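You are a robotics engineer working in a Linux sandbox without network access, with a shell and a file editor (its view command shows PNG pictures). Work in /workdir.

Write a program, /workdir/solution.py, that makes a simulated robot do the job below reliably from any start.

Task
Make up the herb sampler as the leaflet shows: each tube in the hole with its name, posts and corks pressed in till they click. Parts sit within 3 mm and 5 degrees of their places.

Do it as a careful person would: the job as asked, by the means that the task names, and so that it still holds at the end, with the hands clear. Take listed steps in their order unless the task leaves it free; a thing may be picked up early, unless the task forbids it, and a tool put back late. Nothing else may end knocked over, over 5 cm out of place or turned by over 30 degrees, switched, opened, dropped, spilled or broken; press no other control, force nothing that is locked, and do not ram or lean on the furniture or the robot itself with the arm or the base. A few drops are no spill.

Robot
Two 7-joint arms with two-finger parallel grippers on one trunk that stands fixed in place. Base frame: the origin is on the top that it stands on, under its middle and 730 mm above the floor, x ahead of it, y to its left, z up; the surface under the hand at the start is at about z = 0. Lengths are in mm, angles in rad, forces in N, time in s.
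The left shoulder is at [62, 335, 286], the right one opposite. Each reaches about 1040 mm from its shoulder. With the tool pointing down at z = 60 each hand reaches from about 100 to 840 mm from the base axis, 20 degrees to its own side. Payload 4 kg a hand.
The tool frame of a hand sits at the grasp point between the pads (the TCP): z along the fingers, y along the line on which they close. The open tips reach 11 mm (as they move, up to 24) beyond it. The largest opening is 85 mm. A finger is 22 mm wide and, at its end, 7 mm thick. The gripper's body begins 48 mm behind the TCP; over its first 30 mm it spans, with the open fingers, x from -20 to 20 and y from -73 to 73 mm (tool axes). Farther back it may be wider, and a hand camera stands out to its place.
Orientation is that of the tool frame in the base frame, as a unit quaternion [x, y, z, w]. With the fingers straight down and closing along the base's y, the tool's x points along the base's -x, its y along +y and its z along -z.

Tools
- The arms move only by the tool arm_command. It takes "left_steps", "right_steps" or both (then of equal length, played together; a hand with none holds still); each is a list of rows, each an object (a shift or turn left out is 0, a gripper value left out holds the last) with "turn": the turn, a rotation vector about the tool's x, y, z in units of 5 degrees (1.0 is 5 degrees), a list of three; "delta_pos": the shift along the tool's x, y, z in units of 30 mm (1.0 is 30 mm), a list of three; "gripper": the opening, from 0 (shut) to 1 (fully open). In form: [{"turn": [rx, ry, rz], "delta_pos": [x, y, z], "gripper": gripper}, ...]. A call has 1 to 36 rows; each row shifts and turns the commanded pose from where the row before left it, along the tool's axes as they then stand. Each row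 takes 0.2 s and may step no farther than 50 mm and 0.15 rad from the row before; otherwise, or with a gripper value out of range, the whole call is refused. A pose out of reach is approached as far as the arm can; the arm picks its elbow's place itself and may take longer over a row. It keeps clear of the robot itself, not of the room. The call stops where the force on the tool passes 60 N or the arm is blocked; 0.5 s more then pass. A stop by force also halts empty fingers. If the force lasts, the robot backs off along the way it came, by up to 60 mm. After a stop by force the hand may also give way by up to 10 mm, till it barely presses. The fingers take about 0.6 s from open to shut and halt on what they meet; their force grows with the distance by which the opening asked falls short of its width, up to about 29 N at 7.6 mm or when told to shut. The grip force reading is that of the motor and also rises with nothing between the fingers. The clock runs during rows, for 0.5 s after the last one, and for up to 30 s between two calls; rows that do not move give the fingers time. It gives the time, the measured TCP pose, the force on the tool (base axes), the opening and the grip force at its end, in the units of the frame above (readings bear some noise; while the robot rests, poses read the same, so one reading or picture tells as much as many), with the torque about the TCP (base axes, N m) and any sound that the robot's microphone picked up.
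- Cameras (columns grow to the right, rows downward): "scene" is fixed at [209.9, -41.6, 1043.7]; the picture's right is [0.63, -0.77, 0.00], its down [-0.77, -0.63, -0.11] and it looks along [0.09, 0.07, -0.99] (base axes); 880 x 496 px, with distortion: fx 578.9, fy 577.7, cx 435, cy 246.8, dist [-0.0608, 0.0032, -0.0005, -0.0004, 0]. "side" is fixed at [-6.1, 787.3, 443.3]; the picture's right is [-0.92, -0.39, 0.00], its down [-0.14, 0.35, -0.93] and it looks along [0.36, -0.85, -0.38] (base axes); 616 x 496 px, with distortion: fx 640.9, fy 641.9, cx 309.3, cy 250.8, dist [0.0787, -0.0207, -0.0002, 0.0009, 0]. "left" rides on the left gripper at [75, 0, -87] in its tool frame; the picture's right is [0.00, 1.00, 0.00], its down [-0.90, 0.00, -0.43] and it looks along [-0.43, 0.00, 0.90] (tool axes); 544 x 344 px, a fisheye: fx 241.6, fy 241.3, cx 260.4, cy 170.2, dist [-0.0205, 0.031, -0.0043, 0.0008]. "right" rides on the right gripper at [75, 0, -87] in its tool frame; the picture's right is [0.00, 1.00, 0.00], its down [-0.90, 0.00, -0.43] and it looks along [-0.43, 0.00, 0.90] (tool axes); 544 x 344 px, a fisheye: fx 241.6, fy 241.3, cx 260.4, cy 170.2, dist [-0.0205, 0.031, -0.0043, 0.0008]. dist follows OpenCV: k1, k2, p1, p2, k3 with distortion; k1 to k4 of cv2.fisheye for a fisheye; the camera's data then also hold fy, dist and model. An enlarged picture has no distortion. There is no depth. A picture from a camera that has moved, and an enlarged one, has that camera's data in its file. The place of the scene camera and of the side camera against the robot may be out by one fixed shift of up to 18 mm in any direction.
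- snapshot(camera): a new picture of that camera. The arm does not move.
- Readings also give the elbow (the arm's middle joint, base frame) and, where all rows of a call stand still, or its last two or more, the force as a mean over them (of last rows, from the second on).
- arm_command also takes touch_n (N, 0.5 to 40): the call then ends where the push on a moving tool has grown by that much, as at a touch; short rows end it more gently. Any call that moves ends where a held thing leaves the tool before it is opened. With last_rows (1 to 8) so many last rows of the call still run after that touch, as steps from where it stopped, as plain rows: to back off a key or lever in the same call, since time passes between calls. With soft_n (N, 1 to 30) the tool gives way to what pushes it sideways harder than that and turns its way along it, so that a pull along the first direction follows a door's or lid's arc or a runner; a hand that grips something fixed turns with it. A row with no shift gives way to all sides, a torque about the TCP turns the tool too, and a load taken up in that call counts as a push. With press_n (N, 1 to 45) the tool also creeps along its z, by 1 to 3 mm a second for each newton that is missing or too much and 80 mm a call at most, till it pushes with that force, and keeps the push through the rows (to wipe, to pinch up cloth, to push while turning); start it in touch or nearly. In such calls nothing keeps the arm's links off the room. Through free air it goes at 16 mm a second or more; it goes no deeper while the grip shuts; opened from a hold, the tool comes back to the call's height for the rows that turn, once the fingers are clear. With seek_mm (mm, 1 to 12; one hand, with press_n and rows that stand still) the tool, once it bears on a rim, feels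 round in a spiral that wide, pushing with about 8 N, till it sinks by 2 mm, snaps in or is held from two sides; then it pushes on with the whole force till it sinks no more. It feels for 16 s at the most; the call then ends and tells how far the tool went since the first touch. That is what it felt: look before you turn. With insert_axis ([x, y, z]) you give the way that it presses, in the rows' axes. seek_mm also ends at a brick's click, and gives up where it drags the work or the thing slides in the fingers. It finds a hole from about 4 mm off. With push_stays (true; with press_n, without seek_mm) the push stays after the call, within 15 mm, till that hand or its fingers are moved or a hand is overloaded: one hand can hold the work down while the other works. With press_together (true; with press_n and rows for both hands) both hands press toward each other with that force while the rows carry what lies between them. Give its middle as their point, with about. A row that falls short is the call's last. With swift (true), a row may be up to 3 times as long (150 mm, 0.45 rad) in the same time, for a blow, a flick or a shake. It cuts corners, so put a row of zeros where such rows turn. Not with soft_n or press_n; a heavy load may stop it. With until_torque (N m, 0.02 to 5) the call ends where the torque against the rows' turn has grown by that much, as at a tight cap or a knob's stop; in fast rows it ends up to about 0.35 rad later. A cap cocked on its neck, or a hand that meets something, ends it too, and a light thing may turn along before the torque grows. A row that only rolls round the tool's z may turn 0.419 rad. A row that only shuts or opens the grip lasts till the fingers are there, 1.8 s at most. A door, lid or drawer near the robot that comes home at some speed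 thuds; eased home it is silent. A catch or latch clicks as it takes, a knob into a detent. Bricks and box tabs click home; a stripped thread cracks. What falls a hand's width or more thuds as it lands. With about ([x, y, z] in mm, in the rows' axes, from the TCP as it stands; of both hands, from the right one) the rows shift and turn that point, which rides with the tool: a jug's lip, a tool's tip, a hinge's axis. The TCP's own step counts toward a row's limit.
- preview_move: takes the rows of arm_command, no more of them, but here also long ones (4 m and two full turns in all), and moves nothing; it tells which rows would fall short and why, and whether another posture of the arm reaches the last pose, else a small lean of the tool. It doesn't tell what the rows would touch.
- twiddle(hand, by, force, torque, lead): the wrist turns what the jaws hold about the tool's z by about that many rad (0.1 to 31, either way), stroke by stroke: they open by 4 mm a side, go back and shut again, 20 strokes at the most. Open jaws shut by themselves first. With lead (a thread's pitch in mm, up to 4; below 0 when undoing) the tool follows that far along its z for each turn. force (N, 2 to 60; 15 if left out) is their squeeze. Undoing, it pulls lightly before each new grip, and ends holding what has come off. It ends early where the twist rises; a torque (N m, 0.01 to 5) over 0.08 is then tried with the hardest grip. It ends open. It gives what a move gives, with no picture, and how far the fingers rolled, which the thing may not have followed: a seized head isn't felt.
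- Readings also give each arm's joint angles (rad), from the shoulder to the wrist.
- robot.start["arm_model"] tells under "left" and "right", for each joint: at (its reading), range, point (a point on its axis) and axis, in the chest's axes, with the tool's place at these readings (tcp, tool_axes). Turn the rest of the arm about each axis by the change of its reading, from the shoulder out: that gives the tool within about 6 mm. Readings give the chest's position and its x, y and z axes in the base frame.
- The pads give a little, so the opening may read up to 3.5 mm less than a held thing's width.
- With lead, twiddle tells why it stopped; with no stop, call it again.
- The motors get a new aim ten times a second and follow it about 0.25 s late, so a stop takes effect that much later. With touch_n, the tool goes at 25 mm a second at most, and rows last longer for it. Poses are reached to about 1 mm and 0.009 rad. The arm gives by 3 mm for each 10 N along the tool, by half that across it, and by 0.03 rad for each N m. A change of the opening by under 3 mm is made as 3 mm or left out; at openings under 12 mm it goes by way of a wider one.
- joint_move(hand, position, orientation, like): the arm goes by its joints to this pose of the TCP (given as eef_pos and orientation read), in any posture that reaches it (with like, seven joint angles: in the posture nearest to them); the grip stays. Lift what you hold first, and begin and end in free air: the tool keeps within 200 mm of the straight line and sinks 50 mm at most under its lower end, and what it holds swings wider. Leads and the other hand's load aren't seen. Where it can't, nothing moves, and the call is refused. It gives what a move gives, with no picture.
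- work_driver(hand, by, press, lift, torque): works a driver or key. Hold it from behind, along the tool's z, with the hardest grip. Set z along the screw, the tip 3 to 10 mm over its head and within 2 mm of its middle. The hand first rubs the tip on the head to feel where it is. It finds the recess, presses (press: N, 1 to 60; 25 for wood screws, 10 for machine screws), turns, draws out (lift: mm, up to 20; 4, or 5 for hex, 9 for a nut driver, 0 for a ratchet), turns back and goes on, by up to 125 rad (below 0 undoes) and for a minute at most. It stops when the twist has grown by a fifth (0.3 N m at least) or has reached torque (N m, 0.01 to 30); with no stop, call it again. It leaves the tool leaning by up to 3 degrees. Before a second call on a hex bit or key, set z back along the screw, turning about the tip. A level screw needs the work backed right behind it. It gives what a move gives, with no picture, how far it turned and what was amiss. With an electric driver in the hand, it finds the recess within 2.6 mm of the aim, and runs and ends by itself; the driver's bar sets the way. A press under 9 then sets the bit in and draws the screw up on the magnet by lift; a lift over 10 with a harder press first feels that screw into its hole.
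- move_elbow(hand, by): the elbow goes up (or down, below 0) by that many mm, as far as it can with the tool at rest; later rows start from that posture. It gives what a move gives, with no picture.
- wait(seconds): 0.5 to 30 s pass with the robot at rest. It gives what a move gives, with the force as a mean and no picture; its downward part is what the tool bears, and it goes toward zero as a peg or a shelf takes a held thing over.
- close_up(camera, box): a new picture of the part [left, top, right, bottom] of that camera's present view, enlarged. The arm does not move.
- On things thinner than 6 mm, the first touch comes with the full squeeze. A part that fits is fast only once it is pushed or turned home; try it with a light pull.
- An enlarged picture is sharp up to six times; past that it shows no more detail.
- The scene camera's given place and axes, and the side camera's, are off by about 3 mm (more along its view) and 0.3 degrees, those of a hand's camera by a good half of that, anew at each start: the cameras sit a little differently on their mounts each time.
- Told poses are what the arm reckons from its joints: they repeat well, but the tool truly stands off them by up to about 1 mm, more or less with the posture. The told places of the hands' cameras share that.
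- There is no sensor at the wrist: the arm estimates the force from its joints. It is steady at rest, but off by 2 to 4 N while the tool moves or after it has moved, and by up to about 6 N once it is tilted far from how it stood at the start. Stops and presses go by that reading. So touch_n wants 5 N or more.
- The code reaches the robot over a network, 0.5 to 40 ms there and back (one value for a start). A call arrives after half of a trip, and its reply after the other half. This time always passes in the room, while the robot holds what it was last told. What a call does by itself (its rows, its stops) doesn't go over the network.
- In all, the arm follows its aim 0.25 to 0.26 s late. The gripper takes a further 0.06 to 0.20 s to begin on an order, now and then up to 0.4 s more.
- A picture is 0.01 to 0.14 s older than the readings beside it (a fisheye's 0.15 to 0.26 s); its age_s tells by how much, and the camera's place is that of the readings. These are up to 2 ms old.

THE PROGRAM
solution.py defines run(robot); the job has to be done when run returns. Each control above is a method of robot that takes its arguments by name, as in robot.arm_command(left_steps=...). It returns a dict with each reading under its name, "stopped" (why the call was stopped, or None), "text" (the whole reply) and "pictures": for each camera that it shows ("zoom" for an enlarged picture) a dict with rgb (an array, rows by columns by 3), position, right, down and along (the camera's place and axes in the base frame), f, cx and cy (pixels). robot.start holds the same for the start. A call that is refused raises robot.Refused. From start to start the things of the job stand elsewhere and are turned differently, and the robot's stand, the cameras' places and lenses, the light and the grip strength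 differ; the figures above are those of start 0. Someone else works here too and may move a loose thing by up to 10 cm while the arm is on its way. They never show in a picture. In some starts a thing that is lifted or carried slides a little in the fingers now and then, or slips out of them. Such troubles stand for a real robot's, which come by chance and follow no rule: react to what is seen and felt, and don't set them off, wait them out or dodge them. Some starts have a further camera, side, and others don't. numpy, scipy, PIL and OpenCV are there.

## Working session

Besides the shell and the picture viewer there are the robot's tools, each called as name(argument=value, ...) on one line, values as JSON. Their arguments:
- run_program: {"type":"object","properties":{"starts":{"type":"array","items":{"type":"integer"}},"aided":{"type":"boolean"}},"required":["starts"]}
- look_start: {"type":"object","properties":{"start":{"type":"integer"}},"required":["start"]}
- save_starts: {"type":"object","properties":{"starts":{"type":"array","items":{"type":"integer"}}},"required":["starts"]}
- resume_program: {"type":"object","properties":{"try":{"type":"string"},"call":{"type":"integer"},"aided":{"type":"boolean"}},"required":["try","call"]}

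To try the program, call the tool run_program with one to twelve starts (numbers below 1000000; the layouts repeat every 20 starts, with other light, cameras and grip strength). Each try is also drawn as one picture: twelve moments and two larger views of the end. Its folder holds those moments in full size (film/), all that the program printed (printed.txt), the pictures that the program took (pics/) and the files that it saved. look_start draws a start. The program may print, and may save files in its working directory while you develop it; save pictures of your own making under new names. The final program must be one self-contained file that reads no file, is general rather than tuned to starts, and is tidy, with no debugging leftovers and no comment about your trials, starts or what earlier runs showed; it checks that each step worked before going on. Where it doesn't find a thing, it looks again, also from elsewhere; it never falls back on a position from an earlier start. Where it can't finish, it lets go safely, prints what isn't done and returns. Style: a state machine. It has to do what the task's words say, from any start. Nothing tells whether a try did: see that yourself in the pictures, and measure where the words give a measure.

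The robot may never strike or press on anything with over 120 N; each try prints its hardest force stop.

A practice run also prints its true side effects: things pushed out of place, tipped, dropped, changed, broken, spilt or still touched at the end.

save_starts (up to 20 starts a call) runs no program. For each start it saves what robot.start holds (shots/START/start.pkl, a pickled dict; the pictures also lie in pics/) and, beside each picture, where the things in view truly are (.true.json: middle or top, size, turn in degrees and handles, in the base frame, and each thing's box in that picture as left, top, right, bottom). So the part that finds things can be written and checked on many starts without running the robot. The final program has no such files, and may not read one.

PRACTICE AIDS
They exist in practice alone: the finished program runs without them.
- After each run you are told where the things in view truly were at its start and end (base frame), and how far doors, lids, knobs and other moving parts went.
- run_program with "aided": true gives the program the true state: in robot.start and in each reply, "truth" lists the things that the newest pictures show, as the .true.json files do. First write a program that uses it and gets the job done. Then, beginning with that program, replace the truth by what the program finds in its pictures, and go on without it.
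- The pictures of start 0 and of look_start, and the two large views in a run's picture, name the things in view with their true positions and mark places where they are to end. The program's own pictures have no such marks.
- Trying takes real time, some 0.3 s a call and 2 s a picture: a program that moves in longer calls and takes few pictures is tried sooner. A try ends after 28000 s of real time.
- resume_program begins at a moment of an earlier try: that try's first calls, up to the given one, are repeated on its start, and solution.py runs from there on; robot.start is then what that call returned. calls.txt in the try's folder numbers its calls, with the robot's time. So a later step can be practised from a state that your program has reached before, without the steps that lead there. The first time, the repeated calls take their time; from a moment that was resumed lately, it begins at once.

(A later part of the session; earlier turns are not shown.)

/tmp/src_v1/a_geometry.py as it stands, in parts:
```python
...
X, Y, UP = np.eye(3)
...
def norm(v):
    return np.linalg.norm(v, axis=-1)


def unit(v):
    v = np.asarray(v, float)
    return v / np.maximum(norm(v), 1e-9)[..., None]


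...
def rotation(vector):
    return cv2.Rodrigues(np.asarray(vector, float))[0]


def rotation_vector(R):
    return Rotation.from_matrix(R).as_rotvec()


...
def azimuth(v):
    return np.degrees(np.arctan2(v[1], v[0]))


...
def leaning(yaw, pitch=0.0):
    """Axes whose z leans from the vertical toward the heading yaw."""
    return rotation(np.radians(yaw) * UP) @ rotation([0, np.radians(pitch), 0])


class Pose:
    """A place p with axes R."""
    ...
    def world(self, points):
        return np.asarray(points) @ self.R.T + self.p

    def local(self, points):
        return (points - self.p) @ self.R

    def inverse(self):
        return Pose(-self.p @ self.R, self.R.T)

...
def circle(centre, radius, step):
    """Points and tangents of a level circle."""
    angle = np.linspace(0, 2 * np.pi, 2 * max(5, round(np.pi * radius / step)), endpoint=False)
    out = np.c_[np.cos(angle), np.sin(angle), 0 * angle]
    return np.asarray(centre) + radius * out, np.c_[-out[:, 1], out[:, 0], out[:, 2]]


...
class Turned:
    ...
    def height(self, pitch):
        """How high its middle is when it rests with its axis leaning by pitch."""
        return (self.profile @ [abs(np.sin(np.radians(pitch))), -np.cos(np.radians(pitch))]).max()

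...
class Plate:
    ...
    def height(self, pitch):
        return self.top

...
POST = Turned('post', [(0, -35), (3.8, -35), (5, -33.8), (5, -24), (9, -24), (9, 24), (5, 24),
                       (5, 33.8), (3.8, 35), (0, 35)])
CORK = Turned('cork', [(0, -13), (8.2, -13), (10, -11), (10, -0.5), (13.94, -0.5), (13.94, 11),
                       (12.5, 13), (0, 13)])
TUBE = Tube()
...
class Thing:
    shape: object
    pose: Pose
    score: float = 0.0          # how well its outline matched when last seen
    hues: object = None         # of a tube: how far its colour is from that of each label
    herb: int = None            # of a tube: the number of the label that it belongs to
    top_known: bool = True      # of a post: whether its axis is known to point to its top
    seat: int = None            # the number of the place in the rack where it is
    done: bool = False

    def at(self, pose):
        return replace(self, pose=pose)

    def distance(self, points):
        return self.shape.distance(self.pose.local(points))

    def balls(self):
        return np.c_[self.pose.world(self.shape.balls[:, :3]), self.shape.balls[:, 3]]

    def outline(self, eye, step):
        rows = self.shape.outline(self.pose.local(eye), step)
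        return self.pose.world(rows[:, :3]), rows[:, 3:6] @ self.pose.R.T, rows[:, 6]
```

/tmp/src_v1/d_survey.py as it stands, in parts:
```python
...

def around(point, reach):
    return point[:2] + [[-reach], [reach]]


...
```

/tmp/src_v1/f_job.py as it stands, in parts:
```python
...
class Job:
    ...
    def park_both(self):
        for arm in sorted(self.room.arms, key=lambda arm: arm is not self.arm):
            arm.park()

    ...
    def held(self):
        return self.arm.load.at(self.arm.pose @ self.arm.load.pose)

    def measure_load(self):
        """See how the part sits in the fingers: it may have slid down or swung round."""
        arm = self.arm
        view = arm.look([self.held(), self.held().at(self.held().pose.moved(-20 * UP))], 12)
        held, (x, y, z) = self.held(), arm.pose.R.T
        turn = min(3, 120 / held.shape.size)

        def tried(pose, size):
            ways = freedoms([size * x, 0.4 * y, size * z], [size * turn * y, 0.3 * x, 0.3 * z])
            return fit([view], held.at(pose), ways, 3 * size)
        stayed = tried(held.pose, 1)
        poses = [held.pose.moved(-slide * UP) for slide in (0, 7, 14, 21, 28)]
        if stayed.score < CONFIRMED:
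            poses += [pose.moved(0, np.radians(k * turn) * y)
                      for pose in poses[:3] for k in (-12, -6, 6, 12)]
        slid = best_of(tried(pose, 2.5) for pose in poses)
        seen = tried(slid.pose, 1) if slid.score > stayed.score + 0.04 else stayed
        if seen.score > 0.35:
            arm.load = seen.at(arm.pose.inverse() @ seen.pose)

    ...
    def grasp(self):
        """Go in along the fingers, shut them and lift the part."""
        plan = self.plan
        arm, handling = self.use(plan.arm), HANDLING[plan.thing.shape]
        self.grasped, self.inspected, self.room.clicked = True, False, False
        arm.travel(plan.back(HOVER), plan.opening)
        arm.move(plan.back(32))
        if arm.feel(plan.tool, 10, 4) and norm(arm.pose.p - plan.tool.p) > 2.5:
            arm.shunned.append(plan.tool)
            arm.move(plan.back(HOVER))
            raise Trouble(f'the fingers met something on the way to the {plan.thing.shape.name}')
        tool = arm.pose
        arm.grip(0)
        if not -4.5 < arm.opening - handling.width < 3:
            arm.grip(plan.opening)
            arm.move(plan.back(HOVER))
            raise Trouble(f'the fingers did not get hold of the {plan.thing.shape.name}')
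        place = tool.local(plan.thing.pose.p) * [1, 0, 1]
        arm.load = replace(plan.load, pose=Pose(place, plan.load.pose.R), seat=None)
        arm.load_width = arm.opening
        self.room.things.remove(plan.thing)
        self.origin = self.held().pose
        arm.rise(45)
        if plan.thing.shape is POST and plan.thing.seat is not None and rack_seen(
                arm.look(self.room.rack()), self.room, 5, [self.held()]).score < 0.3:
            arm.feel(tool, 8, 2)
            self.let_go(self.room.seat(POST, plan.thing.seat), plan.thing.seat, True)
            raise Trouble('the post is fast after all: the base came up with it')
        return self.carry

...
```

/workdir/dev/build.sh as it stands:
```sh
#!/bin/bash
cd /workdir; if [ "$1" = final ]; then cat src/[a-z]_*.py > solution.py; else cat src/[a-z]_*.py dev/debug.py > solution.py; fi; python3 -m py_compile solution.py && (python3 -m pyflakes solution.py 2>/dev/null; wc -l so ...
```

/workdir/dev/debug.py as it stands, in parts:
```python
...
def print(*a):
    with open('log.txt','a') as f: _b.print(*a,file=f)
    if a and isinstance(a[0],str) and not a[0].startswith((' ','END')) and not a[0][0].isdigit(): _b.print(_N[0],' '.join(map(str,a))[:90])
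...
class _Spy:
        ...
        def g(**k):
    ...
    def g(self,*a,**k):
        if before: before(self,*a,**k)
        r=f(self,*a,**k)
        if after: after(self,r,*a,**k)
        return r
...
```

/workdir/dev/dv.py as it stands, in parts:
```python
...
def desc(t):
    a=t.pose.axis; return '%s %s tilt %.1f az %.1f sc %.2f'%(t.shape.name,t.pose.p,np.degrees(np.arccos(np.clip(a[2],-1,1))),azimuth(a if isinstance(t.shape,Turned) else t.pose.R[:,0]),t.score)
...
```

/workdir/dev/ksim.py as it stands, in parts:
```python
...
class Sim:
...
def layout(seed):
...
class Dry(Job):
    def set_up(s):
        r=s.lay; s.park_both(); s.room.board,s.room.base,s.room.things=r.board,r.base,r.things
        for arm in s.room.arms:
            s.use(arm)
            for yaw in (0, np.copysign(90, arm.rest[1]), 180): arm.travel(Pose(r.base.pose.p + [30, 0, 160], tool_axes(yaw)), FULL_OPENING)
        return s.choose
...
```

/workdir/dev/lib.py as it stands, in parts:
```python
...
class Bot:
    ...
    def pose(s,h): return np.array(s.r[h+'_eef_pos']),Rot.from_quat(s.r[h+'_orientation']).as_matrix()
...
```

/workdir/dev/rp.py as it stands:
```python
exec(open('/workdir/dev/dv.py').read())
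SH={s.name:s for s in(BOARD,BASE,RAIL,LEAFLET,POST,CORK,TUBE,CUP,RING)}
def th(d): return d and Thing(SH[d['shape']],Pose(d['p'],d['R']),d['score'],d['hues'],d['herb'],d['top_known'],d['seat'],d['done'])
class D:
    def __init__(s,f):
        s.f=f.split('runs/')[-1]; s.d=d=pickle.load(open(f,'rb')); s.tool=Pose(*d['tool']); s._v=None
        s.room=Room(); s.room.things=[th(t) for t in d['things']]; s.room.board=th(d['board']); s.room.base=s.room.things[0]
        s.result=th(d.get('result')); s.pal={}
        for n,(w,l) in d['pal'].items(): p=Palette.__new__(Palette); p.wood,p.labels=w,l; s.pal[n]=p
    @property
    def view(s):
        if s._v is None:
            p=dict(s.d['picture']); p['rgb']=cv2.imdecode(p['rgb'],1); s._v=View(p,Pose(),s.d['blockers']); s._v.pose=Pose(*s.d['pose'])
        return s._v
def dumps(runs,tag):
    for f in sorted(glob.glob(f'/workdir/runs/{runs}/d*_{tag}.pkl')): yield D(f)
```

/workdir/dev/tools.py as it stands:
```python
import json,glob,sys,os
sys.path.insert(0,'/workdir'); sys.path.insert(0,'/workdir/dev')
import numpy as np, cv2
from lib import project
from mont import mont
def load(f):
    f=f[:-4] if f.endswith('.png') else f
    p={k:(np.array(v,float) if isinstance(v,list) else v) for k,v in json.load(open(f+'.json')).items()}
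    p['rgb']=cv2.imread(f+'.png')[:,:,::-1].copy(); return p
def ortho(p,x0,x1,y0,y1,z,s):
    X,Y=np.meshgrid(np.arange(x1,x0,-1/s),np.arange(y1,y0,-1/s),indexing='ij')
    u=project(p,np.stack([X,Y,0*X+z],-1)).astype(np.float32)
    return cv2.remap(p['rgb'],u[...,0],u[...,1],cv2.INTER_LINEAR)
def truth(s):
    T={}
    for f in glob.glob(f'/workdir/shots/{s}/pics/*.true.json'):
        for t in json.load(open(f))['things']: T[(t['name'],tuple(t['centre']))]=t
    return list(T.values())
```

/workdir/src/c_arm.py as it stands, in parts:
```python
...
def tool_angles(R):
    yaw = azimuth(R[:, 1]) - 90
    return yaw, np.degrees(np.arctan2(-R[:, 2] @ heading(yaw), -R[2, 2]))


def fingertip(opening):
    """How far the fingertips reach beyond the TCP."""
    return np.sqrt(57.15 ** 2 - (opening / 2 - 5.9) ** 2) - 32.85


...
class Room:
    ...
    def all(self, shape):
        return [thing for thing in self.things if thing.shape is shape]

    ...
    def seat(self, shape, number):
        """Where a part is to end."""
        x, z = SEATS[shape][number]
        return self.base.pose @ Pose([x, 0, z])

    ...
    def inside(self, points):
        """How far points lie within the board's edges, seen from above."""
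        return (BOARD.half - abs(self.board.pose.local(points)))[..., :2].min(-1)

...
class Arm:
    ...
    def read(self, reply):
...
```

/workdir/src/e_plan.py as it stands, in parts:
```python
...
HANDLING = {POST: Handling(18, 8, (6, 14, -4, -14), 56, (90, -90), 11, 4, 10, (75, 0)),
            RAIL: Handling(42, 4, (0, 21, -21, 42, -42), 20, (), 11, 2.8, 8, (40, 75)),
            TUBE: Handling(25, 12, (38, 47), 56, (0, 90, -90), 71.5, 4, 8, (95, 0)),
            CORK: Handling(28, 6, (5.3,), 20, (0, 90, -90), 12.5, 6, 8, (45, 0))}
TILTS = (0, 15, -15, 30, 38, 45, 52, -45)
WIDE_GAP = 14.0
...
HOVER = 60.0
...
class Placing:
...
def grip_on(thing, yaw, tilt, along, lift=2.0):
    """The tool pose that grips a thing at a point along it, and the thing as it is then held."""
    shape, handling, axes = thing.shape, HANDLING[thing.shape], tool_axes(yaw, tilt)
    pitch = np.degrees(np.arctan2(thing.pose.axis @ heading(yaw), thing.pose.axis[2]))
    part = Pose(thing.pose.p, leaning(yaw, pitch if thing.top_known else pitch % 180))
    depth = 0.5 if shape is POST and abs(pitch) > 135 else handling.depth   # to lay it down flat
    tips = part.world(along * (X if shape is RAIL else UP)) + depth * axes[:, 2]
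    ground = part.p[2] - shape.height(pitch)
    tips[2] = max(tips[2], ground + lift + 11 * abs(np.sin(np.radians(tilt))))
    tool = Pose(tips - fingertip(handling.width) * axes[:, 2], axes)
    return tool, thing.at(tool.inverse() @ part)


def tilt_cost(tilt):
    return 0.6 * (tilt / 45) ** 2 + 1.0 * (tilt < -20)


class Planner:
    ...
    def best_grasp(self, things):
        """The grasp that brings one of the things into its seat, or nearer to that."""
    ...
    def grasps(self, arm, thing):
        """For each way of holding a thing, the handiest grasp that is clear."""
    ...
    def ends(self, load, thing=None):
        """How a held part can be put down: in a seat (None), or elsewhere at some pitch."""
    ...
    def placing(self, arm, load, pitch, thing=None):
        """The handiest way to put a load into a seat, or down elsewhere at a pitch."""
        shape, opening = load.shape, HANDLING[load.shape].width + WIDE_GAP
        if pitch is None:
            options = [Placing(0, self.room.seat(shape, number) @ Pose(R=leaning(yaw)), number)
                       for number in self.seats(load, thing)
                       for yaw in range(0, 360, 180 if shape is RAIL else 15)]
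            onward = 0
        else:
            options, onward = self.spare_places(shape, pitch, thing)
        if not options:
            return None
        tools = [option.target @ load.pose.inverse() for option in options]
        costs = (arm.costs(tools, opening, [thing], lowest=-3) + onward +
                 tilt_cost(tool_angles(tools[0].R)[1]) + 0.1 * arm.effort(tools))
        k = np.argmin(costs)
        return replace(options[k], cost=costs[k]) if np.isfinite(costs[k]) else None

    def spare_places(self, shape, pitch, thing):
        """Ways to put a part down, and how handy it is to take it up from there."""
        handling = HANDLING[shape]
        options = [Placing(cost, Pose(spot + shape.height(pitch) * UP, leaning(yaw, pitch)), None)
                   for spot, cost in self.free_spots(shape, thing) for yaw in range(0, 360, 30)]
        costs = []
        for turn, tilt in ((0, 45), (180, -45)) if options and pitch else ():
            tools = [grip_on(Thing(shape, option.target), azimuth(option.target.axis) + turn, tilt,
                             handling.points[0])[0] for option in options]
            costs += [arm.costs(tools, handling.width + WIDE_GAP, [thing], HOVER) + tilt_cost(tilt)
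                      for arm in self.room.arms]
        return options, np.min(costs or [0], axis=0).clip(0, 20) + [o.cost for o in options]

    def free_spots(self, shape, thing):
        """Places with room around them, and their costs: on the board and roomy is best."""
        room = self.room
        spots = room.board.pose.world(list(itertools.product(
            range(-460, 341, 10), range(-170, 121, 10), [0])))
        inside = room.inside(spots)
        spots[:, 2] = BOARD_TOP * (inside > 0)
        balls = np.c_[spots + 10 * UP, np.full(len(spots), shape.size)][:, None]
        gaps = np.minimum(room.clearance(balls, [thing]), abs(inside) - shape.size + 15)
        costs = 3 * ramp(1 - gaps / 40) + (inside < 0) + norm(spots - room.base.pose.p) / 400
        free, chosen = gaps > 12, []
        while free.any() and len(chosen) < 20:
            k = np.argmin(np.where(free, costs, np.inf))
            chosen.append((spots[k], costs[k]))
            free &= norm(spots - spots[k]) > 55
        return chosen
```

```bash
cd /workdir && cat > dev/cover.py <<'E'
import sys; A=sys.argv[1:]; sys.argv=['x','0','0']
exec(open('/workdir/dev/ksim.py').read().split('for seed in (range')[0])
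R=Sim(S); J=R.job=Dry(R); J.lay,J.rng=layout(int(A[0])); J.click=False; J.aside=0; J.costs=[]
J.set_up(); J.park_both(); room=J.room
room.things=[t for t in room.things if t.shape not in (POST,CORK)]
shape={'post':POST,'cork':CORK}[A[1]]; pitch=float(A[2])
if len(A)>3: TILTS=eval(A[3])
print(desc(room.board))
ys=np.arange(-480,-150,30)+room.board.pose.p[1]
print('    ',' '.join('%4d'%y for y in ys))
for x in np.arange(-190,221,30)+room.board.pose.p[0]:
    row=[]
    for y in ys:
        bad=0
        for az in range(0,180 if shape is POST else 360,15 if shape is POST else 30):
            p=np.array([x,y,0.]); p[2]=shape.height(pitch)+10*(room.inside(p)>0)
            t=Thing(shape,Pose(p,leaning(az,pitch)))
            bad+=not any(J.planner.ends(g.load,t) for a in room.arms[::-1] for g in J.planner.grasps(a,t))
        row.append(bad)
    print('%4d'%x,' '.join('%4s'%(b or '.') for b in row),flush=True)
E
python3 - <<'E'
exec(open('/workdir/dev/dv.py').read())
for s in range(20):
    T=truth(s); b=[t for t in T if 'board' in t['name']][0]['centre']
    print(s,np.round(b[:2]),sorted({(t['name'][:9],*np.round(np.array(t['centre'][:2])-b[:2]).astype(int).tolist()) for t in T if 'post' in t['name'] or 'cork' in t['name']},key=lambda r:r[2])[:4])
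E
(timeout 500 python3 dev/cover.py 12 post 90 > /tmp/c1.txt &  timeout 500 python3 dev/cover.py 12 post 90 "(0,15,-15,30,-30,38,-38,45,52,-45)" > /tmp/c2.txt; wait); cat /tmp/c1.txt /tmp/c2.txt
```

```text
0 [330.  40.] [('cork stop', 74, -358), ('cork stop', 44, -307), ('cork stop', 188, -294), ('cork stop', 24, -244)]
1 [330. -10.] [('cork stop', 131, -335), ('cork stop', 32, -318), ('rack post', -15, -286), ('cork stop', 103, -276)]
2 [330.  40.] [('cork stop', 18, -413), ('cork stop', 49, -317), ('cork stop', 177, -300), ('rack post', -1, -296)]
3 [330.  90.] [('cork stop', 109, -340), ('rack post', 66, -317), ('cork stop', -8, -293), ('cork stop', 43, -226)]
4 [330.  40.] [('cork stop', 66, -350), ('cork stop', 10, -349), ('rack post', 47, -305), ('cork stop', -48, -243)]
5 [330.  40.] [('cork stop', 5, -383), ('cork stop', -3, -301), ('cork stop', -75, -260), ('cork stop', 114, -250)]
6 [330.  40.] [('cork stop', -50, -421), ('cork stop', 63, -371), ('cork stop', 78, -306), ('cork stop', -44, -306)]
7 [330.  40.] [('cork stop', 73, -374), ('cork stop', -38, -354), ('cork stop', -70, -306), ('cork stop', -76, -251)]
8 [280.  90.] [('cork stop', 96, -351), ('rack post', -21, -348), ('cork stop', 30, -308), ('cork stop', 63, -228)]
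9 [330. -60.] [('cork stop', 5, -414), ('rack post', 33, -320), ('cork stop', 94, -283), ('cork stop', -43, -272)]
10 [330.  40.] [('cork stop', 72, -374), ('cork stop', -20, -349), ('cork stop', -75, -320), ('rack post', -20, -277)]
11 [330. -60.] [('cork stop', -12, -334), ('cork stop', 48, -330), ('rack post', -45, -280), ('cork stop', 48, -258)]
12 [330. -60.] [('cork stop', 62, -355), ('cork stop', 170, -335), ('rack post', -80, -290), ('cork stop', 5, -287)]
13 [330.  90.] [('rack post', -63, -413), ('cork stop', 6, -378), ('cork stop', 116, -311), ('cork stop', -5, -254)]
14 [330.  40.] [('cork stop', 8, -340), ('cork stop', 79, -333), ('cork stop', -57, -277), ('rack post', 33, -240)]
15 [330.  90.] [('rack post', 27, -348), ('cork stop', 75, -331), ('cork stop', -4, -298), ('cork stop', 55, -234)]
16 [280.  40.] [('cork stop', 59, -355), ('cork stop', -62, -322), ('cork stop', 135, -298), ('rack post', 7, -298)]
17 [280.  40.] [('cork stop', 26, -325), ('cork stop', -75, -320), ('rack post', 79, -307), ('cork stop', -39, -271)]
18 [330.  90.] [('rack post', 109, -343), ('cork stop', -42, -316), ('cork stop', -75, -260), ('cork stop', 69, -236)]
19 [330.  40.] [('cork stop', -59, -356), ('rack post', 98, -353), ('cork stop', 26, -333), ('cork stop', 95, -299)]
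board [330. -60.   5.] tilt 0.0 az 90.0 sc 0.00
     -540 -510 -480 -450 -420 -390 -360 -330 -300 -270 -240
 140    .    1    6    5    4    2    .    1    2    2    3
 170    .    .    2    4    4    1    .    1    1    .    1
 200    .    .    1    2    3    5    5    5    5    5    5
 230    .    .    .    .   12    .    .    .    .    .    .
 260    .    .    .    .   11    .    .    .    .    .    .
 290    .    .    .    .    9    .    .    .    .    .    .
 320    .    .    .    .    9    .    .    .    .    .    .
 350    .    .    .    .    2    .    .    .    .    .    .
 380    .    .    .    .    .    .    .    .    .    .    .
 410    .    .    .    .    .    .    .    .    .    .    .
 440    .    .    .    .    .    .    .    .    .    .    .
 470    .    .    .    .    .    .    .    .    .    .    .
 500    .    .    .    .    .    .    .    3   10   11    9
 530    .    .    .    .    .    .    2    8   12   12   12
board [330. -60.   5.] tilt 0.0 az 90.0 sc 0.00
     -540 -510 -480 -450 -420 -390 -360 -330 -300 -270 -240
 140    .    .    3    2    1    1    .    1    2    2    2
 170    .    .    1    .    .    .    .    1    1    .    1
 200    .    .    .    .    1    5    5    5    5    5    5
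 230    .    .    .    .    9    .    .    .    .    .    .
 260    .    .    .    .    9    .    .    .    .    .    .
 290    .    .    .    .    9    .    .    .    .    .    .
 320    .    .    .    .    9    .    .    .    .    .    .
 350    .    .    .    .    2    .    .    .    .    .    .
 380    .    .    .    .    .    .    .    .    .    .    .
 410    .    .    .    .    .    .    .    .    .    .    .
 440    .    .    .    .    .    .    .    .    .    .    .
 470    .    .    .    .    .    .    .    .    .    .    .
 500    .    .    .    .    .    .    .    3   10   11    9
 530    .    .    .    .    .    .    2    8   12   12   12
```

```bash
cd /workdir && python3 - <<'E'
import re
def sub(f,a,b):
    s=open(f).read(); assert s.count(a)==1,(f,a,s.count(a)); open(f,'w').write(s.replace(a,b))
sub('src/a_geometry.py',"""    done: bool = False
""","""    done: bool = False
    former: tuple = ()          # the poses from which it has been taken up
""")
f='src/e_plan.py'
sub(f,"TILTS = (0, 15, -15, 30, 38, 45, 52, -45)","TILTS = (0, 15, -15, 30, -30, 38, -38, 45, -45, 52)")
sub(f,"    return tool, thing.at(tool.inverse() @ part)","    return tool, replace(thing, pose=tool.inverse() @ part, former=thing.former + (thing.pose,))")
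sub(f,"options, onward = self.spare_places(shape, pitch, thing)","options, onward = self.spare_places(load, pitch, thing)")
a=open(f).read(); i=a.index("    def spare_places"); j=a.index("    def free_spots")
a=a[:i]+'''    def spare_places(self, load, pitch, thing):
        """Ways to put a part down, and how handy it is to take it up from there. To put it
        down as it has lain before would get it nowhere."""
        shape, handling = load.shape, HANDLING[load.shape]
        options = [Placing(cost, Pose(spot + shape.height(pitch) * UP, leaning(yaw, pitch)), None)
                   for spot, cost in self.free_spots(shape, thing) for yaw in range(0, 360, 30)]
        costs = []
        for turn, tilt in ((0, 45), (180, -45)) if options and pitch else ():
            tools, loads = zip(*(grip_on(load.at(option.target), azimuth(option.target.axis) + turn,
                                         tilt, handling.points[0]) for option in options))
            for arm in self.room.arms:
                seating = self.placing(arm, loads[0], None, thing)
                costs.append(arm.costs(tools, handling.width + WIDE_GAP, [thing], HOVER) +
                             tilt_cost(tilt) + (min(seating.cost, 8) if seating else 8))
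        repeats = [sum(norm(pose.p - option.target.p) < 60 and
                       abs(pose.axis @ option.target.axis) > 0.7 for pose in load.former)
                   for option in options]
        return options, (np.min(costs or [0], axis=0).clip(0, 25) + 8 * np.array(repeats) +
                         [option.cost for option in options])

'''+a[j:]
open(f,'w').write(a)
E
cat > /tmp/s116.py <<'E'
import sys; sys.argv=['x','0','0','v']
exec(open('/workdir/dev/ksim.py').read().split('for seed in (range')[0])
R=Sim(S); J=R.job=Dry(R); J.lay,J.rng=layout(16); J.click=False; J.aside=0; J.costs=[]
J.set_up(); room=J.room
a,b=sorted(room.all(POST),key=lambda t:t.pose.p[1])
print(desc(a),desc(b))
b.pose=room.seat(POST,0); b.seat=0; b.done=True
a.pose=Pose([291.8,-260.3,19],leaning(-30,90))
for arm in room.arms:
    for g in J.planner.grasps(arm,a):
        e=J.planner.ends(g.load,a)
        if None in e:
            p=J.planner.placing(arm,g.load,None,a); print(arm.name,'%.1f'%g.cost,np.round(tool_angles(g.tool.R)),p and '%.1f'%p.cost)
g=J.planner.best_grasp([a]); print(g.cost,g.arm.name,tool_angles(g.tool.R))
E
python3 /tmp/s116.py
```

```text
post [ 287. -258.   19.] tilt 90.0 az -15.0 sc 0.00 post [ 333. -118.   19.] tilt 90.0 az -147.0 sc 0.00
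left 11.6 [-210.   38.] 2.0
left 11.9 [-210.   38.] 2.0
left 12.9 [-210.   38.] 2.5
left 14.0 [-210.   38.] None
left 13.6 [-210.   45.] 1.8
left 13.0 [-210.   45.] 2.2
left 12.6 [-210.   45.] None
13.57282482652197 left (np.float64(-210.0), np.float64(38.0))
```

```bash
cd /workdir && nproc; (nohup python3 -u dev/ksim.py 0 20 > /tmp/k1.txt 2>&1 &); (nohup python3 -u dev/ksim.py 40 60 > /tmp/k2.txt 2>&1 &) ; cat > dev/pokes.py <<'E'
import re,glob,sys,numpy as np
rows=[]
for f in sorted(sum([glob.glob(f'/workdir/runs/{p}/log.txt') for p in sys.argv[1:]],[])):
    L=open(f).read().splitlines(); shape=None
    for i,l in enumerate(L):
        m=re.match(r'    plan [\d.]+ (left|right) .* open \d+ (\w+)',l)
        if m: arm,shape=m.groups()
        m=re.match(r'    placing [\d.]+ seat (\w+) \[.*\] \((-?\d+),(-?\d+)\)',l)
        if m: seat,yaw,tilt=m.group(1),float(m.group(2)),float(m.group(3))
        if l.endswith('INSERT'): k=0
        m=re.match(r'    feel (8|10)N from \[(.*)\] to \[(.*)\] TOUCH',l)
        if m and (m.group(1)=='8' or shape=='post'):
            a=np.array(m.group(2).split(),float); b=np.array(m.group(3).split(),float)
            P=[(0,0)]+[(r*np.cos(np.radians(y)),r*np.sin(np.radians(y))) for r,s in((1.2,90),(2.4,45)) for y in range(0,360,s)]
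            o=np.array(P[k])+b[:2]; k+=1
            h=np.array([np.cos(np.radians(yaw)),np.sin(np.radians(yaw))]); n=np.array([-h[1],h[0]])
            rows.append((f.split('/')[-2],shape,arm,seat,yaw,tilt,o@h,o@n,o[0],o[1],b[2],k))
import matplotlib; 
E
python3 -c "import matplotlib; print(matplotlib.__version__)"; sed -i '$d' dev/pokes.py; cat >> dev/pokes.py <<'E'
import cv2
im=np.full((800,1600,3),255,np.uint8)
for j,(sh,arm) in enumerate([('cork','left'),('cork','right'),('tube','left'),('tube','right')]):
    for r,(ia,ib) in enumerate(((6,7),(8,9))):
        c=np.array([200+400*j,200+400*r]); cv2.circle(im,tuple(c),60,(200,200,200)); cv2.circle(im,tuple(c),120,(200,200,200)); cv2.putText(im,f'{sh} {arm} {"tool" if r==0 else "base"}',tuple(c+[-180,-180]),0,.6,0)
        for R in rows:
            if R[1]==sh and R[2]==arm: cv2.circle(im,tuple((c+60*np.array([R[ia],-R[ib]])).astype(int)),4,(0,160,0) if R[10]<10.5 else (0,0,255),-1)
cv2.imwrite('/tmp/pokes.png',im)
for sh in('post','rail','tube','cork'):
    A=[R for R in rows if R[1]==sh]; print(sh,len(A),'ok',sum(R[10]<10.5 for R in A))
E
python3 dev/pokes.py '029*' '031*' '032*' '027*' '028*'
```

```text
2
post 46 ok 44
rail 16 ok 16
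tube 103 ok 78
cork 273 ok 77Traceback (most recent call last):
  File "<string>", line 1, in <module>
    import matplotlib; print(matplotlib.__version__)
    ^^^^^^^^^^^^^^^^^
ModuleNotFoundError: No module named 'matplotlib'
```

View /tmp/pokes.png

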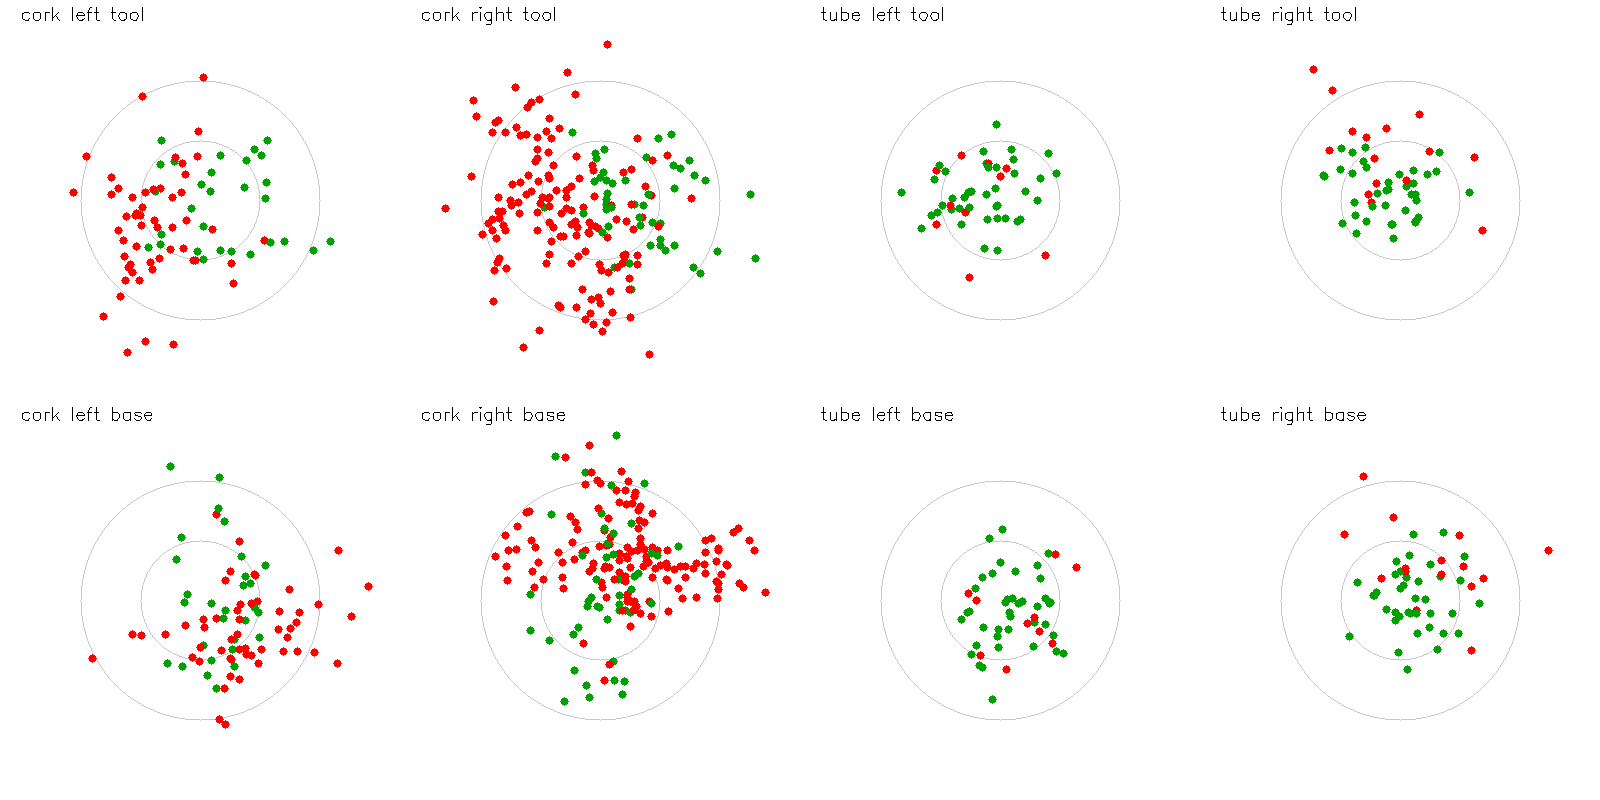

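```bash
cd /workdir && cat > dev/loads.py <<'E'
exec(open('/workdir/dev/rp.py').read())
import collections
out=collections.defaultdict(list)
for pat in sys.argv[1:]:
  for d in dumps(pat,'load'):
    b,r=th(d.d['before']),d.result
    prev=d.f
    if abs(b.score-r.score)<1e-9: continue
    eye=np.array([75,0,-87.]); los=unit(b.pose.p-eye); perp=np.cross(Y,los); s=r.pose.p-b.pose.p
    first=abs(b.pose.p[1])<1e-6
    if first: out[(b.shape.name,d.f.split('/')[0],d.d['arm'])].append((s@los,s@perp,s[1],np.degrees(rotation_vector(r.pose.R@b.pose.R.T))[1]))
for k in sorted(out):
    A=np.array(out[k]); 
    if k[0] in('cork','tube'): print(*k,'los',A[:,0].round(1),'perp',A[:,1].round(1),'rot',A[:,3].round(1))
for sh in('post','rail','tube','cork'):
    A=np.vstack([v for k,v in out.items() if k[0]==sh]); print(sh,len(A),'median',np.median(A,0),'mad',1.48*np.median(abs(A-np.median(A,0)),0))
E
python3 dev/loads.py '029*' '031*' '032*'
```

```text
cork 029_start103 left los [0.2 1.9] perp [-0.2 -0.3] rot [-3.  -0.8]
cork 029_start103 right los [1.9 1.6 0.4 1.3 2.1] perp [ 0.2 -1.  -0.1 -0.1  0.4] rot [-0.7 -1.   0.5  0.1 -0.4]
cork 029_start109 left los [0.6 1.1 1.9 1.2 1.1] perp [-0.4  0.  -0.2 -1.   0.5] rot [-1.9 -0.9 -0.5 -0.2 -1.9]
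cork 029_start109 right los [2.3 1.9 3.3] perp [-1.  -0.4 -0.4] rot [-1.1 -0.5 -0. ]
cork 029_start110 left los [0.8 0.6 1.8 1.1] perp [-0.3 -0.4 -0.3 -0.2] rot [-1.3 -2.2 -0.7 -0.4]
cork 029_start110 right los [-1.4 -0.2] perp [-0.6 -0.7] rot [ 0.6 -1.5]
cork 029_start112 left los [0.4] perp [-0.3] rot [-2.4]
cork 029_start112 right los [ 1.7  1.5  2.2  3.1 -0.5  0.5] perp [ 0.8 -0.2 -0.2 -0.4 -1.2 -0.4] rot [-1.  -0.5 -0.6  0.3  0.5 -2.5]
cork 029_start113 left los [ 1.7  1.1  1.4 -0.6  0.4  2.4] perp [ 0.8 -0.3 -0.   1.8  0.1 -0.1] rot [-2.8 -2.1 -2.1 -0.3 -0.2 -0.8]
cork 029_start113 right los [1.9] perp [0.1] rot [-0.8]
cork 031_start111 right los [2.3 0.2 2.8 2.  2.  1.5] perp [ 0.6 -0.9 -0.4 -0.3 -1.4 -0.1] rot [-0.6 -0.6 -0.8 -1.  -0.1 -1. ]
cork 031_start114 left los [1.5] perp [0.1] rot [-1.4]
cork 031_start114 right los [2.2 2.1 1.  1.6] perp [-0.3  0.2  0.5 -0.1] rot [-0.4 -0.2 -0.6 -0.5]
cork 032_start115 left los [1.6 1.8] perp [ 0.8 -0.6] rot [-0.2 -0.6]
cork 032_start115 right los [1.7 2.  1. ] perp [-0.4  0.1 -0.3] rot [-0.9 -0.6 -0.8]
cork 032_start116 left los [-1.3  2.3  1.8 -0.5] perp [ 0.8 -0.5 -0.1  1.1] rot [ 0.3 -0.5 -1.   0. ]
cork 032_start116 right los [1.6 1.8 2.5 1. ] perp [-0.1  0.1 -0.4 -0.2] rot [-0.5 -1.4 -0.7 -1.3]
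cork 032_start117 left los [1.8] perp [-0.9] rot [-0.4]
cork 032_start117 right los [0.6 1.6 2.5 2.4 3.3] perp [ 2.1 -0.2 -0.2 -0.5 -0.4] rot [-1.9 -0.6 -0.2 -0.4  0.2]
cork 032_start118 right los [ 1.   1.6 -0.2  1.9  1.9] perp [ 0.  -0.1 -0.3 -0.9 -0.7] rot [-1.8 -0.9 -0.4 -0.6  0. ]
cork 032_start119 left los [-0.3  1.2] perp [-2.1 -0.2] rot [-0.7 -0.4]
cork 032_start119 right los [1.8 1.8 2.1 2. ] perp [-0.3 -0.4 -0.2 -0.9] rot [-0.9 -0.7 -0.7 -1. ]
tube 029_start103 left los [1.8 2. ] perp [-0.  -0.6] rot [-0.1 -0.7]
tube 029_start103 right los [1.4 0.8 1.4] perp [-1.1 -0.3  1. ] rot [-0.3 -0.4 -0.4]
tube 029_start109 right los [0.  0.1 1.5 0.9 1.4] perp [ 0.2 -0.2 -0.5  0.3 -0.5] rot [-0.1  0.5 -0.3 -0.6 -0.3]
tube 029_start110 left los [1.3 1.2] perp [-0.7 -0.1] rot [-3.4 -0.6]
tube 029_start110 right los [-0.6  0.1  1. ] perp [0.3 0.5 0.3] rot [0.4 0.6 0.3]
tube 029_start112 right los [-0.   0.3  1.4  0.9  0.2] perp [ 0.3  0.5 -0.5 -0.1  0.1] rot [ 0.3  0.1 -0.1 -0.7  0.6]
tube 029_start113 left los [0.9 0.2] perp [0.4 0.4] rot [ 0.1 -0.8]
tube 029_start113 right los [1.3 2.1 1.2] perp [ 0.6  0.9 -0.5] rot [-0.  -0.4 -0.3]
tube 031_start111 left los [1.1 1.3 0.9 1.5 0.6] perp [-0.5 -0.2 -0.9 -0.1 -0.5] rot [ 0.1 -0.3 -0.5 -0.2 -0.5]
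tube 031_start114 left los [1.  1.1 1.  1.6 1.3] perp [ 0.1 -0.   0.4 -0.6 -0.1] rot [ 0.1 -0.7 -0.6  0.3  0.1]
tube 032_start115 left los [1.1 0.9 1.7 1.1 1.3] perp [ 0.1  0.2 -0.1 -0.  -0.2] rot [ 0.5  0.1  0.1 -0.3  0. ]
tube 032_start116 left los [2.1 1.  0.9 1.7 1.4] perp [-0.5 -0.2 -0.9 -1.  -0.2] rot [-0.6 -0.5 -0.7 -1.  -0.9]
tube 032_start117 left los [0.5 1.  0.6 0.6 0.1] perp [ 0.4  0.2 -0.8 -0.6  0.7] rot [-0.7 -0.6  0.  -0.1 -0.1]
tube 032_start117 right los [0.8] perp [-0.1] rot [-0.4]
tube 032_start118 left los [ 0.5  7.2  2.2 -0.   0.4] perp [-0.2  4.5 -1.2 -0.1  0.3] rot [-0.3  0.2 -0.1 -1.9 -0.1]
tube 032_start119 left los [-0.2  1.1 -0.4  1.1  0.8] perp [0.1 0.1 0.4 0.4 0.6] rot [-0.5 -0.3 -0.2 -0.4  0.5]
post 91 median [-0.37  0.13  0.19  0.1 ] mad [0.49 0.56 0.26 0.31]
rail 12 median [-0.07  0.15  0.01 -0.14] mad [0.43 0.41 0.26 0.17]
tube 61 median [ 1.01 -0.07  0.08 -0.28] mad [0.57 0.6  0.34 0.49]
cork 76 median [ 1.64 -0.24  0.2  -0.67] mad [0.78 0.27 0.31 0.47]
```

```bash
cd /workdir && cat > /tmp/dl.py <<'E'
exec(open('/workdir/dev/rp.py').read())
import re
rows=[]
for run in sorted(glob.glob('/workdir/runs/03[12]_*')+glob.glob('/workdir/runs/029_*')):
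    if not os.path.exists(run+'/arms.txt'): continue
    A={int(l.split()[0]):l.split() for l in open(run+'/arms.txt')}
    L=open(run+'/log.txt').read().splitlines(); fresh=False
    for l in L:
        m=re.match(r'    plan [\d.]+ (left|right) \[.*?\] \((-?\d+),(-?\d+)\) open \d+ (\w+) .* tilt ([\d.]+)',l)
        if m: arm,tilt,shape,pt=m.group(1),float(m.group(3)),m.group(4),float(m.group(5))
        if l.endswith('GRASP'): fresh=True
        if l.endswith('CARRY') and fresh:
            n=int(l.split()[0])-2; a=np.array(A[n][3:],float); a=a[:17] if arm=='left' else a[17:]
            R=Rotation.from_quat(a[3:7]).as_matrix(); d=tool_angles(R)[1]-tilt
        m=re.match(r'    load w[\d.]+ \[(.*?)\] \[(.*?)\]',l)
        if m and fresh:
            fresh=False; r=np.array(m.group(2).split(),float); rows.append((shape,pt,d,r[1],r[0],r[2]))
for sh in('post','tube','cork','rail'):
    B=np.array([r[2:] for r in rows if r[0]==sh and abs(r[3])<1.5 and (r[1]==0 or sh=='post')]); print(sh,len(B),B.mean(0),B.std(0),np.corrcoef(B.T)[0,1],np.polyfit(B[:,0],B[:,1],1))
E
python3 /tmp/dl.py; cat /tmp/k1.txt /tmp/k2.txt | cut -c1-70
```

```text
== 0 troubles 0 aside 3 jm 1 t 475 cpu 33 maxcost 21 worst 40 left [37
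== 1 troubles 0 aside 3 jm 2 t 534 cpu 40 maxcost 23 worst 1 left [ 39
== 2 troubles 0 aside 5 jm 1 t 506 cpu 37 maxcost 21 worst 40 left [37
== 3 troubles 0 aside 2 jm 1 t 419 cpu 24 maxcost 18 worst 38 left [44
== 40 troubles 0 aside 5 jm 1 t 536 cpu 40 maxcost 22 worst 37 left [4
== 41 troubles 0 aside 3 jm 1 t 444 cpu 28 maxcost 22 worst 40 left [3
== 42 troubles 0 aside 2 jm 1 t 457 cpu 25 maxcost 22 worst 34 right [
== 43 troubles 0 aside 0 jm 1 t 366 cpu 19 maxcost 10 worst 40 left [3
== 44 troubles 0 aside 3 jm 1 t 498 cpu 26 maxcost 21 worst 32 right [Traceback (most recent call last):
  File "/tmp/dl.py", line 13, in <module>
    n=int(l.split()[0])-2; a=np.array(A[n][3:],float); a=a[:17] if arm=='left' else a[17:]
                                      ~^^^
KeyError: 881
```

```bash
cd /workdir && sed -i 's/a=np.array(A\[n\]\[3:\],float)/n=max(k for k in A if k<=n+1); a=np.array(A[n][3:],float)/' /tmp/dl.py && python3 /tmp/dl.py; grep '== 1 ' /tmp/k1.txt;  python3 dev/ksim.py 1 2 v 2>&1 | cut -c1-220
```

```text
post 90 [-0.03  0.06  0.05 -0.02] [0.2  0.38 0.16 0.21] -0.41589238584735394 [-0.78  0.04]
tube 58 [ 0.03 -0.2   0.15 -0.03] [0.21 0.39 0.36 0.1 ] -0.5583469082881082 [-1.05 -0.16]
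cork 50 [ 0.03 -0.68  0.05 -0.02] [0.18 0.33 0.22 0.06] -0.41346485268059047 [-0.77 -0.66]
rail 12 [ 0.03 -0.12  0.    0.06] [0.24 0.22 0.04 0.17] -0.8022408314152699 [-0.74 -0.09]
== 1 troubles 0 aside 3 jm 2 t 534 cpu 40 maxcost 23 worst 1 left [ 397. -163.  330.] [-164.   38.] [124.  82. 620.]
   glide left [ 397. -163.   85.] [-164.   38.] [ 1.4  0.9  0.1  1.4  0.7  1.  -2. ] -> [380. 460. 300.] [-45.   0.] [-0.4  0.1  0.   1.8  0.   1.3 -2. ] 300Lfix 300Lfix 300room 325Lfix 325Lfix 325room
  grasp 20.2 right post [ 442. -150.   36.] [-164.    0.]
  grasp 2.6 right post [ 500. -454.   28.] [90. 38.]
  grasp 16.4 left post [ 337. -285.   38.] [26. 38.]
  grasp 21.9 left post [ 277. -115.   69.] [60. 38.]
  grasp 2.6 left post [409. 285.  37.] [-240.  -45.]
  grasp 23.0 right post [286.  99.  65.] [-30.  52.]
  grasp 2.8 right post [ 492. -226.   28.] [-240.   38.]
  grasp 0.2 right rail [390. -10.  34.] [-90.   0.]
  grasp 0.6 left tube [333. 252. 117.] [30. 15.]
  grasp 0.3 left tube [333. 192. 117.] [30. 15.]
  grasp 1.6 left tube [263. 191. 126.] [15. 15.]
  grasp 1.7 left tube [263. 310. 117.] [-180.  -15.]
  grasp 1.7 left tube [263. 248. 126.] [-210.  -15.]
  grasp 0.4 right cork [ 437. -287.   45.] [-195.  -15.]
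  grasp 0.4 right cork [ 367. -328.   45.] [-180.  -15.]
  grasp 0.5 right cork [ 465. -344.   35.] [-165.  -15.]
  grasp 0.7 right cork [ 324. -209.   45.] [-165.  -15.]
  grasp 0.9 right cork [ 375. -237.   45.] [-180.  -15.]
== 1 troubles 0 aside 3 jm 2 t 534 cpu 60 maxcost 23 worst 1 left [ 397. -163.  330.] [-164.   38.] [124.  82. 620.]
```

```bash
cd /workdir && cat > dev/ed.py <<'E'
def sub(f,a,b):
    f='/workdir/src/'+f; s=open(f).read(); assert s.count(a)==1,(f,a,s.count(a)); open(f,'w').write(s.replace(a,b))
E
python3 - <<'E'
exec(open('/workdir/dev/ed.py').read())
f='f_job.py'
sub(f,"""        place = tool.local(plan.thing.pose.p) * [1, 0, 1]
        arm.load = replace(plan.load, pose=Pose(place, plan.load.pose.R), seat=None)
""","""        place = tool.local(plan.thing.pose.p) * [1, 0, 1]
        swing = rotation(rotation_vector(tool.R.T @ plan.tool.R) * Y)
        arm.load = replace(plan.load, pose=Pose(place, swing @ plan.load.pose.R), seat=None)
""")
sub(f,"""        if seen.score > 0.35:
            arm.load""","""        if held.shape in (TUBE, CORK):
            grip = arm.pose.world(fingertip(arm.opening) * UP)
            seen = seen.at(steadied(held.pose, seen.pose, grip, view.pose.p))
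        if seen.score > 0.35:
            arm.load""")
sub('d_survey.py',"""def around(point, reach):""",'''def steadied(believed, seen, grip, eye):
    """A held part's pose without what a picture tells poorly: slight turns, and a change of
    depth that would mean that it has moved sideways in the fingers rather than down."""
    turn = rotation_vector(seen.R @ believed.R.T)
    turn *= turn @ turn / (turn @ turn + np.radians(1) ** 2)
    shift, sight = seen.world(believed.local(grip)) - grip, unit(grip - eye)
    weighted = sight * [32, 32, 1]
    shift -= sight * np.clip(weighted @ shift / (weighted @ sight + 1), -2.5, 2.5)
    return Pose(grip + shift, rotation(turn)) @ Pose(-grip) @ believed


def around(point, reach):''')
E
dev/build.sh; sleep 400; cat /tmp/k1.txt /tmp/k2.txt | cut -c1-70
```

```text
1920 solution.py
== 0 troubles 0 aside 3 jm 1 t 475 cpu 33 maxcost 21 worst 40 left [37
== 1 troubles 0 aside 3 jm 2 t 534 cpu 40 maxcost 23 worst 1 left [ 39
== 2 troubles 0 aside 5 jm 1 t 506 cpu 37 maxcost 21 worst 40 left [37
== 3 troubles 0 aside 2 jm 1 t 419 cpu 24 maxcost 18 worst 38 left [44
== 4 troubles 0 aside 2 jm 1 t 499 cpu 46 maxcost 21 worst 40 left [37
== 5 troubles 0 aside 6 jm 1 t 568 cpu 57 maxcost 23 worst 40 left [37
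== 6 troubles 0 aside 3 jm 1 t 478 cpu 29 maxcost 21 worst 34 left [32
== 7 troubles 0 aside 3 jm 1 t 503 cpu 35 maxcost 21 worst 34 left [28
== 8 troubles 0 aside 4 jm 2 t 599 cpu 42 maxcost 28 worst 40 left [36
== 9 troubles 0 aside 3 jm 1 t 488 cpu 32 maxcost 22 worst 40 left [37
== 10 troubles 0 aside 3 jm 1 t 486 cpu 33 maxcost 21 worst 29 left [ 
== 11 troubles 0 aside 3 jm 1 t 458 cpu 27 maxcost 25 worst 40 left [3
== 12 troubles 0 aside 3 jm 1 t 485 cpu 31 maxcost 23 worst 33 right [
== 13 troubles 0 aside 5 jm 1 t 554 cpu 46 maxcost 27 worst 33 left [4
== 14 troubles 0 aside 1 jm 1 t 413 cpu 27 maxcost 21 worst 40 left [3
== 15 troubles 0 aside 2 jm 1 t 497 cpu 37 maxcost 21 worst 33 left [3
== 16 troubles 0 aside 5 jm 1 t 548 cpu 39 maxcost 24 worst 34 right [
== 40 troubles 0 aside 5 jm 1 t 536 cpu 40 maxcost 22 worst 37 left [4
== 41 troubles 0 aside 3 jm 1 t 444 cpu 28 maxcost 22 worst 40 left [3
== 42 troubles 0 aside 2 jm 1 t 457 cpu 25 maxcost 22 worst 34 right [
== 43 troubles 0 aside 0 jm 1 t 366 cpu 19 maxcost 10 worst 40 left [3
== 44 troubles 0 aside 3 jm 1 t 498 cpu 26 maxcost 21 worst 32 right [
== 45 troubles 0 aside 5 jm 1 t 494 cpu 57 maxcost 23 worst 30 right [
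== 46 troubles 0 aside 2 jm 1 t 421 cpu 30 maxcost 21 worst 40 left [3
== 47 troubles 0 aside 5 jm 1 t 532 cpu 40 maxcost 21 worst 40 left [3
== 48 troubles 0 aside 4 jm 2 t 494 cpu 31 maxcost 23 worst 37 right [
== 49 troubles 0 aside 1 jm 1 t 416 cpu 24 maxcost 20 worst 40 left [3
== 50 troubles 0 aside 4 jm 1 t 497 cpu 33 maxcost 22 worst 40 left [3
== 51 troubles 0 aside 7 jm 1 t 548 cpu 49 maxcost 23 worst 34 right [
== 52 troubles 0 aside 2 jm 1 t 464 cpu 31 maxcost 27 worst 40 left [3
== 53 troubles 0 aside 3 jm 2 t 481 cpu 29 maxcost 23 worst 33 left [4
== 54 troubles 0 aside 6 jm 1 t 532 cpu 35 maxcost 21 worst 36 right [
== 55 troubles 0 aside 6 jm 1 t 590 cpu 51 maxcost 21 worst 33 left [3
== 56 troubles 0 aside 3 jm 1 t 491 cpu 33 maxcost 22 worst 33 left [ 
== 57 troubles 0 aside 5 jm 1 t 546 cpu 41 maxcost 23 worst 40 left [3
```

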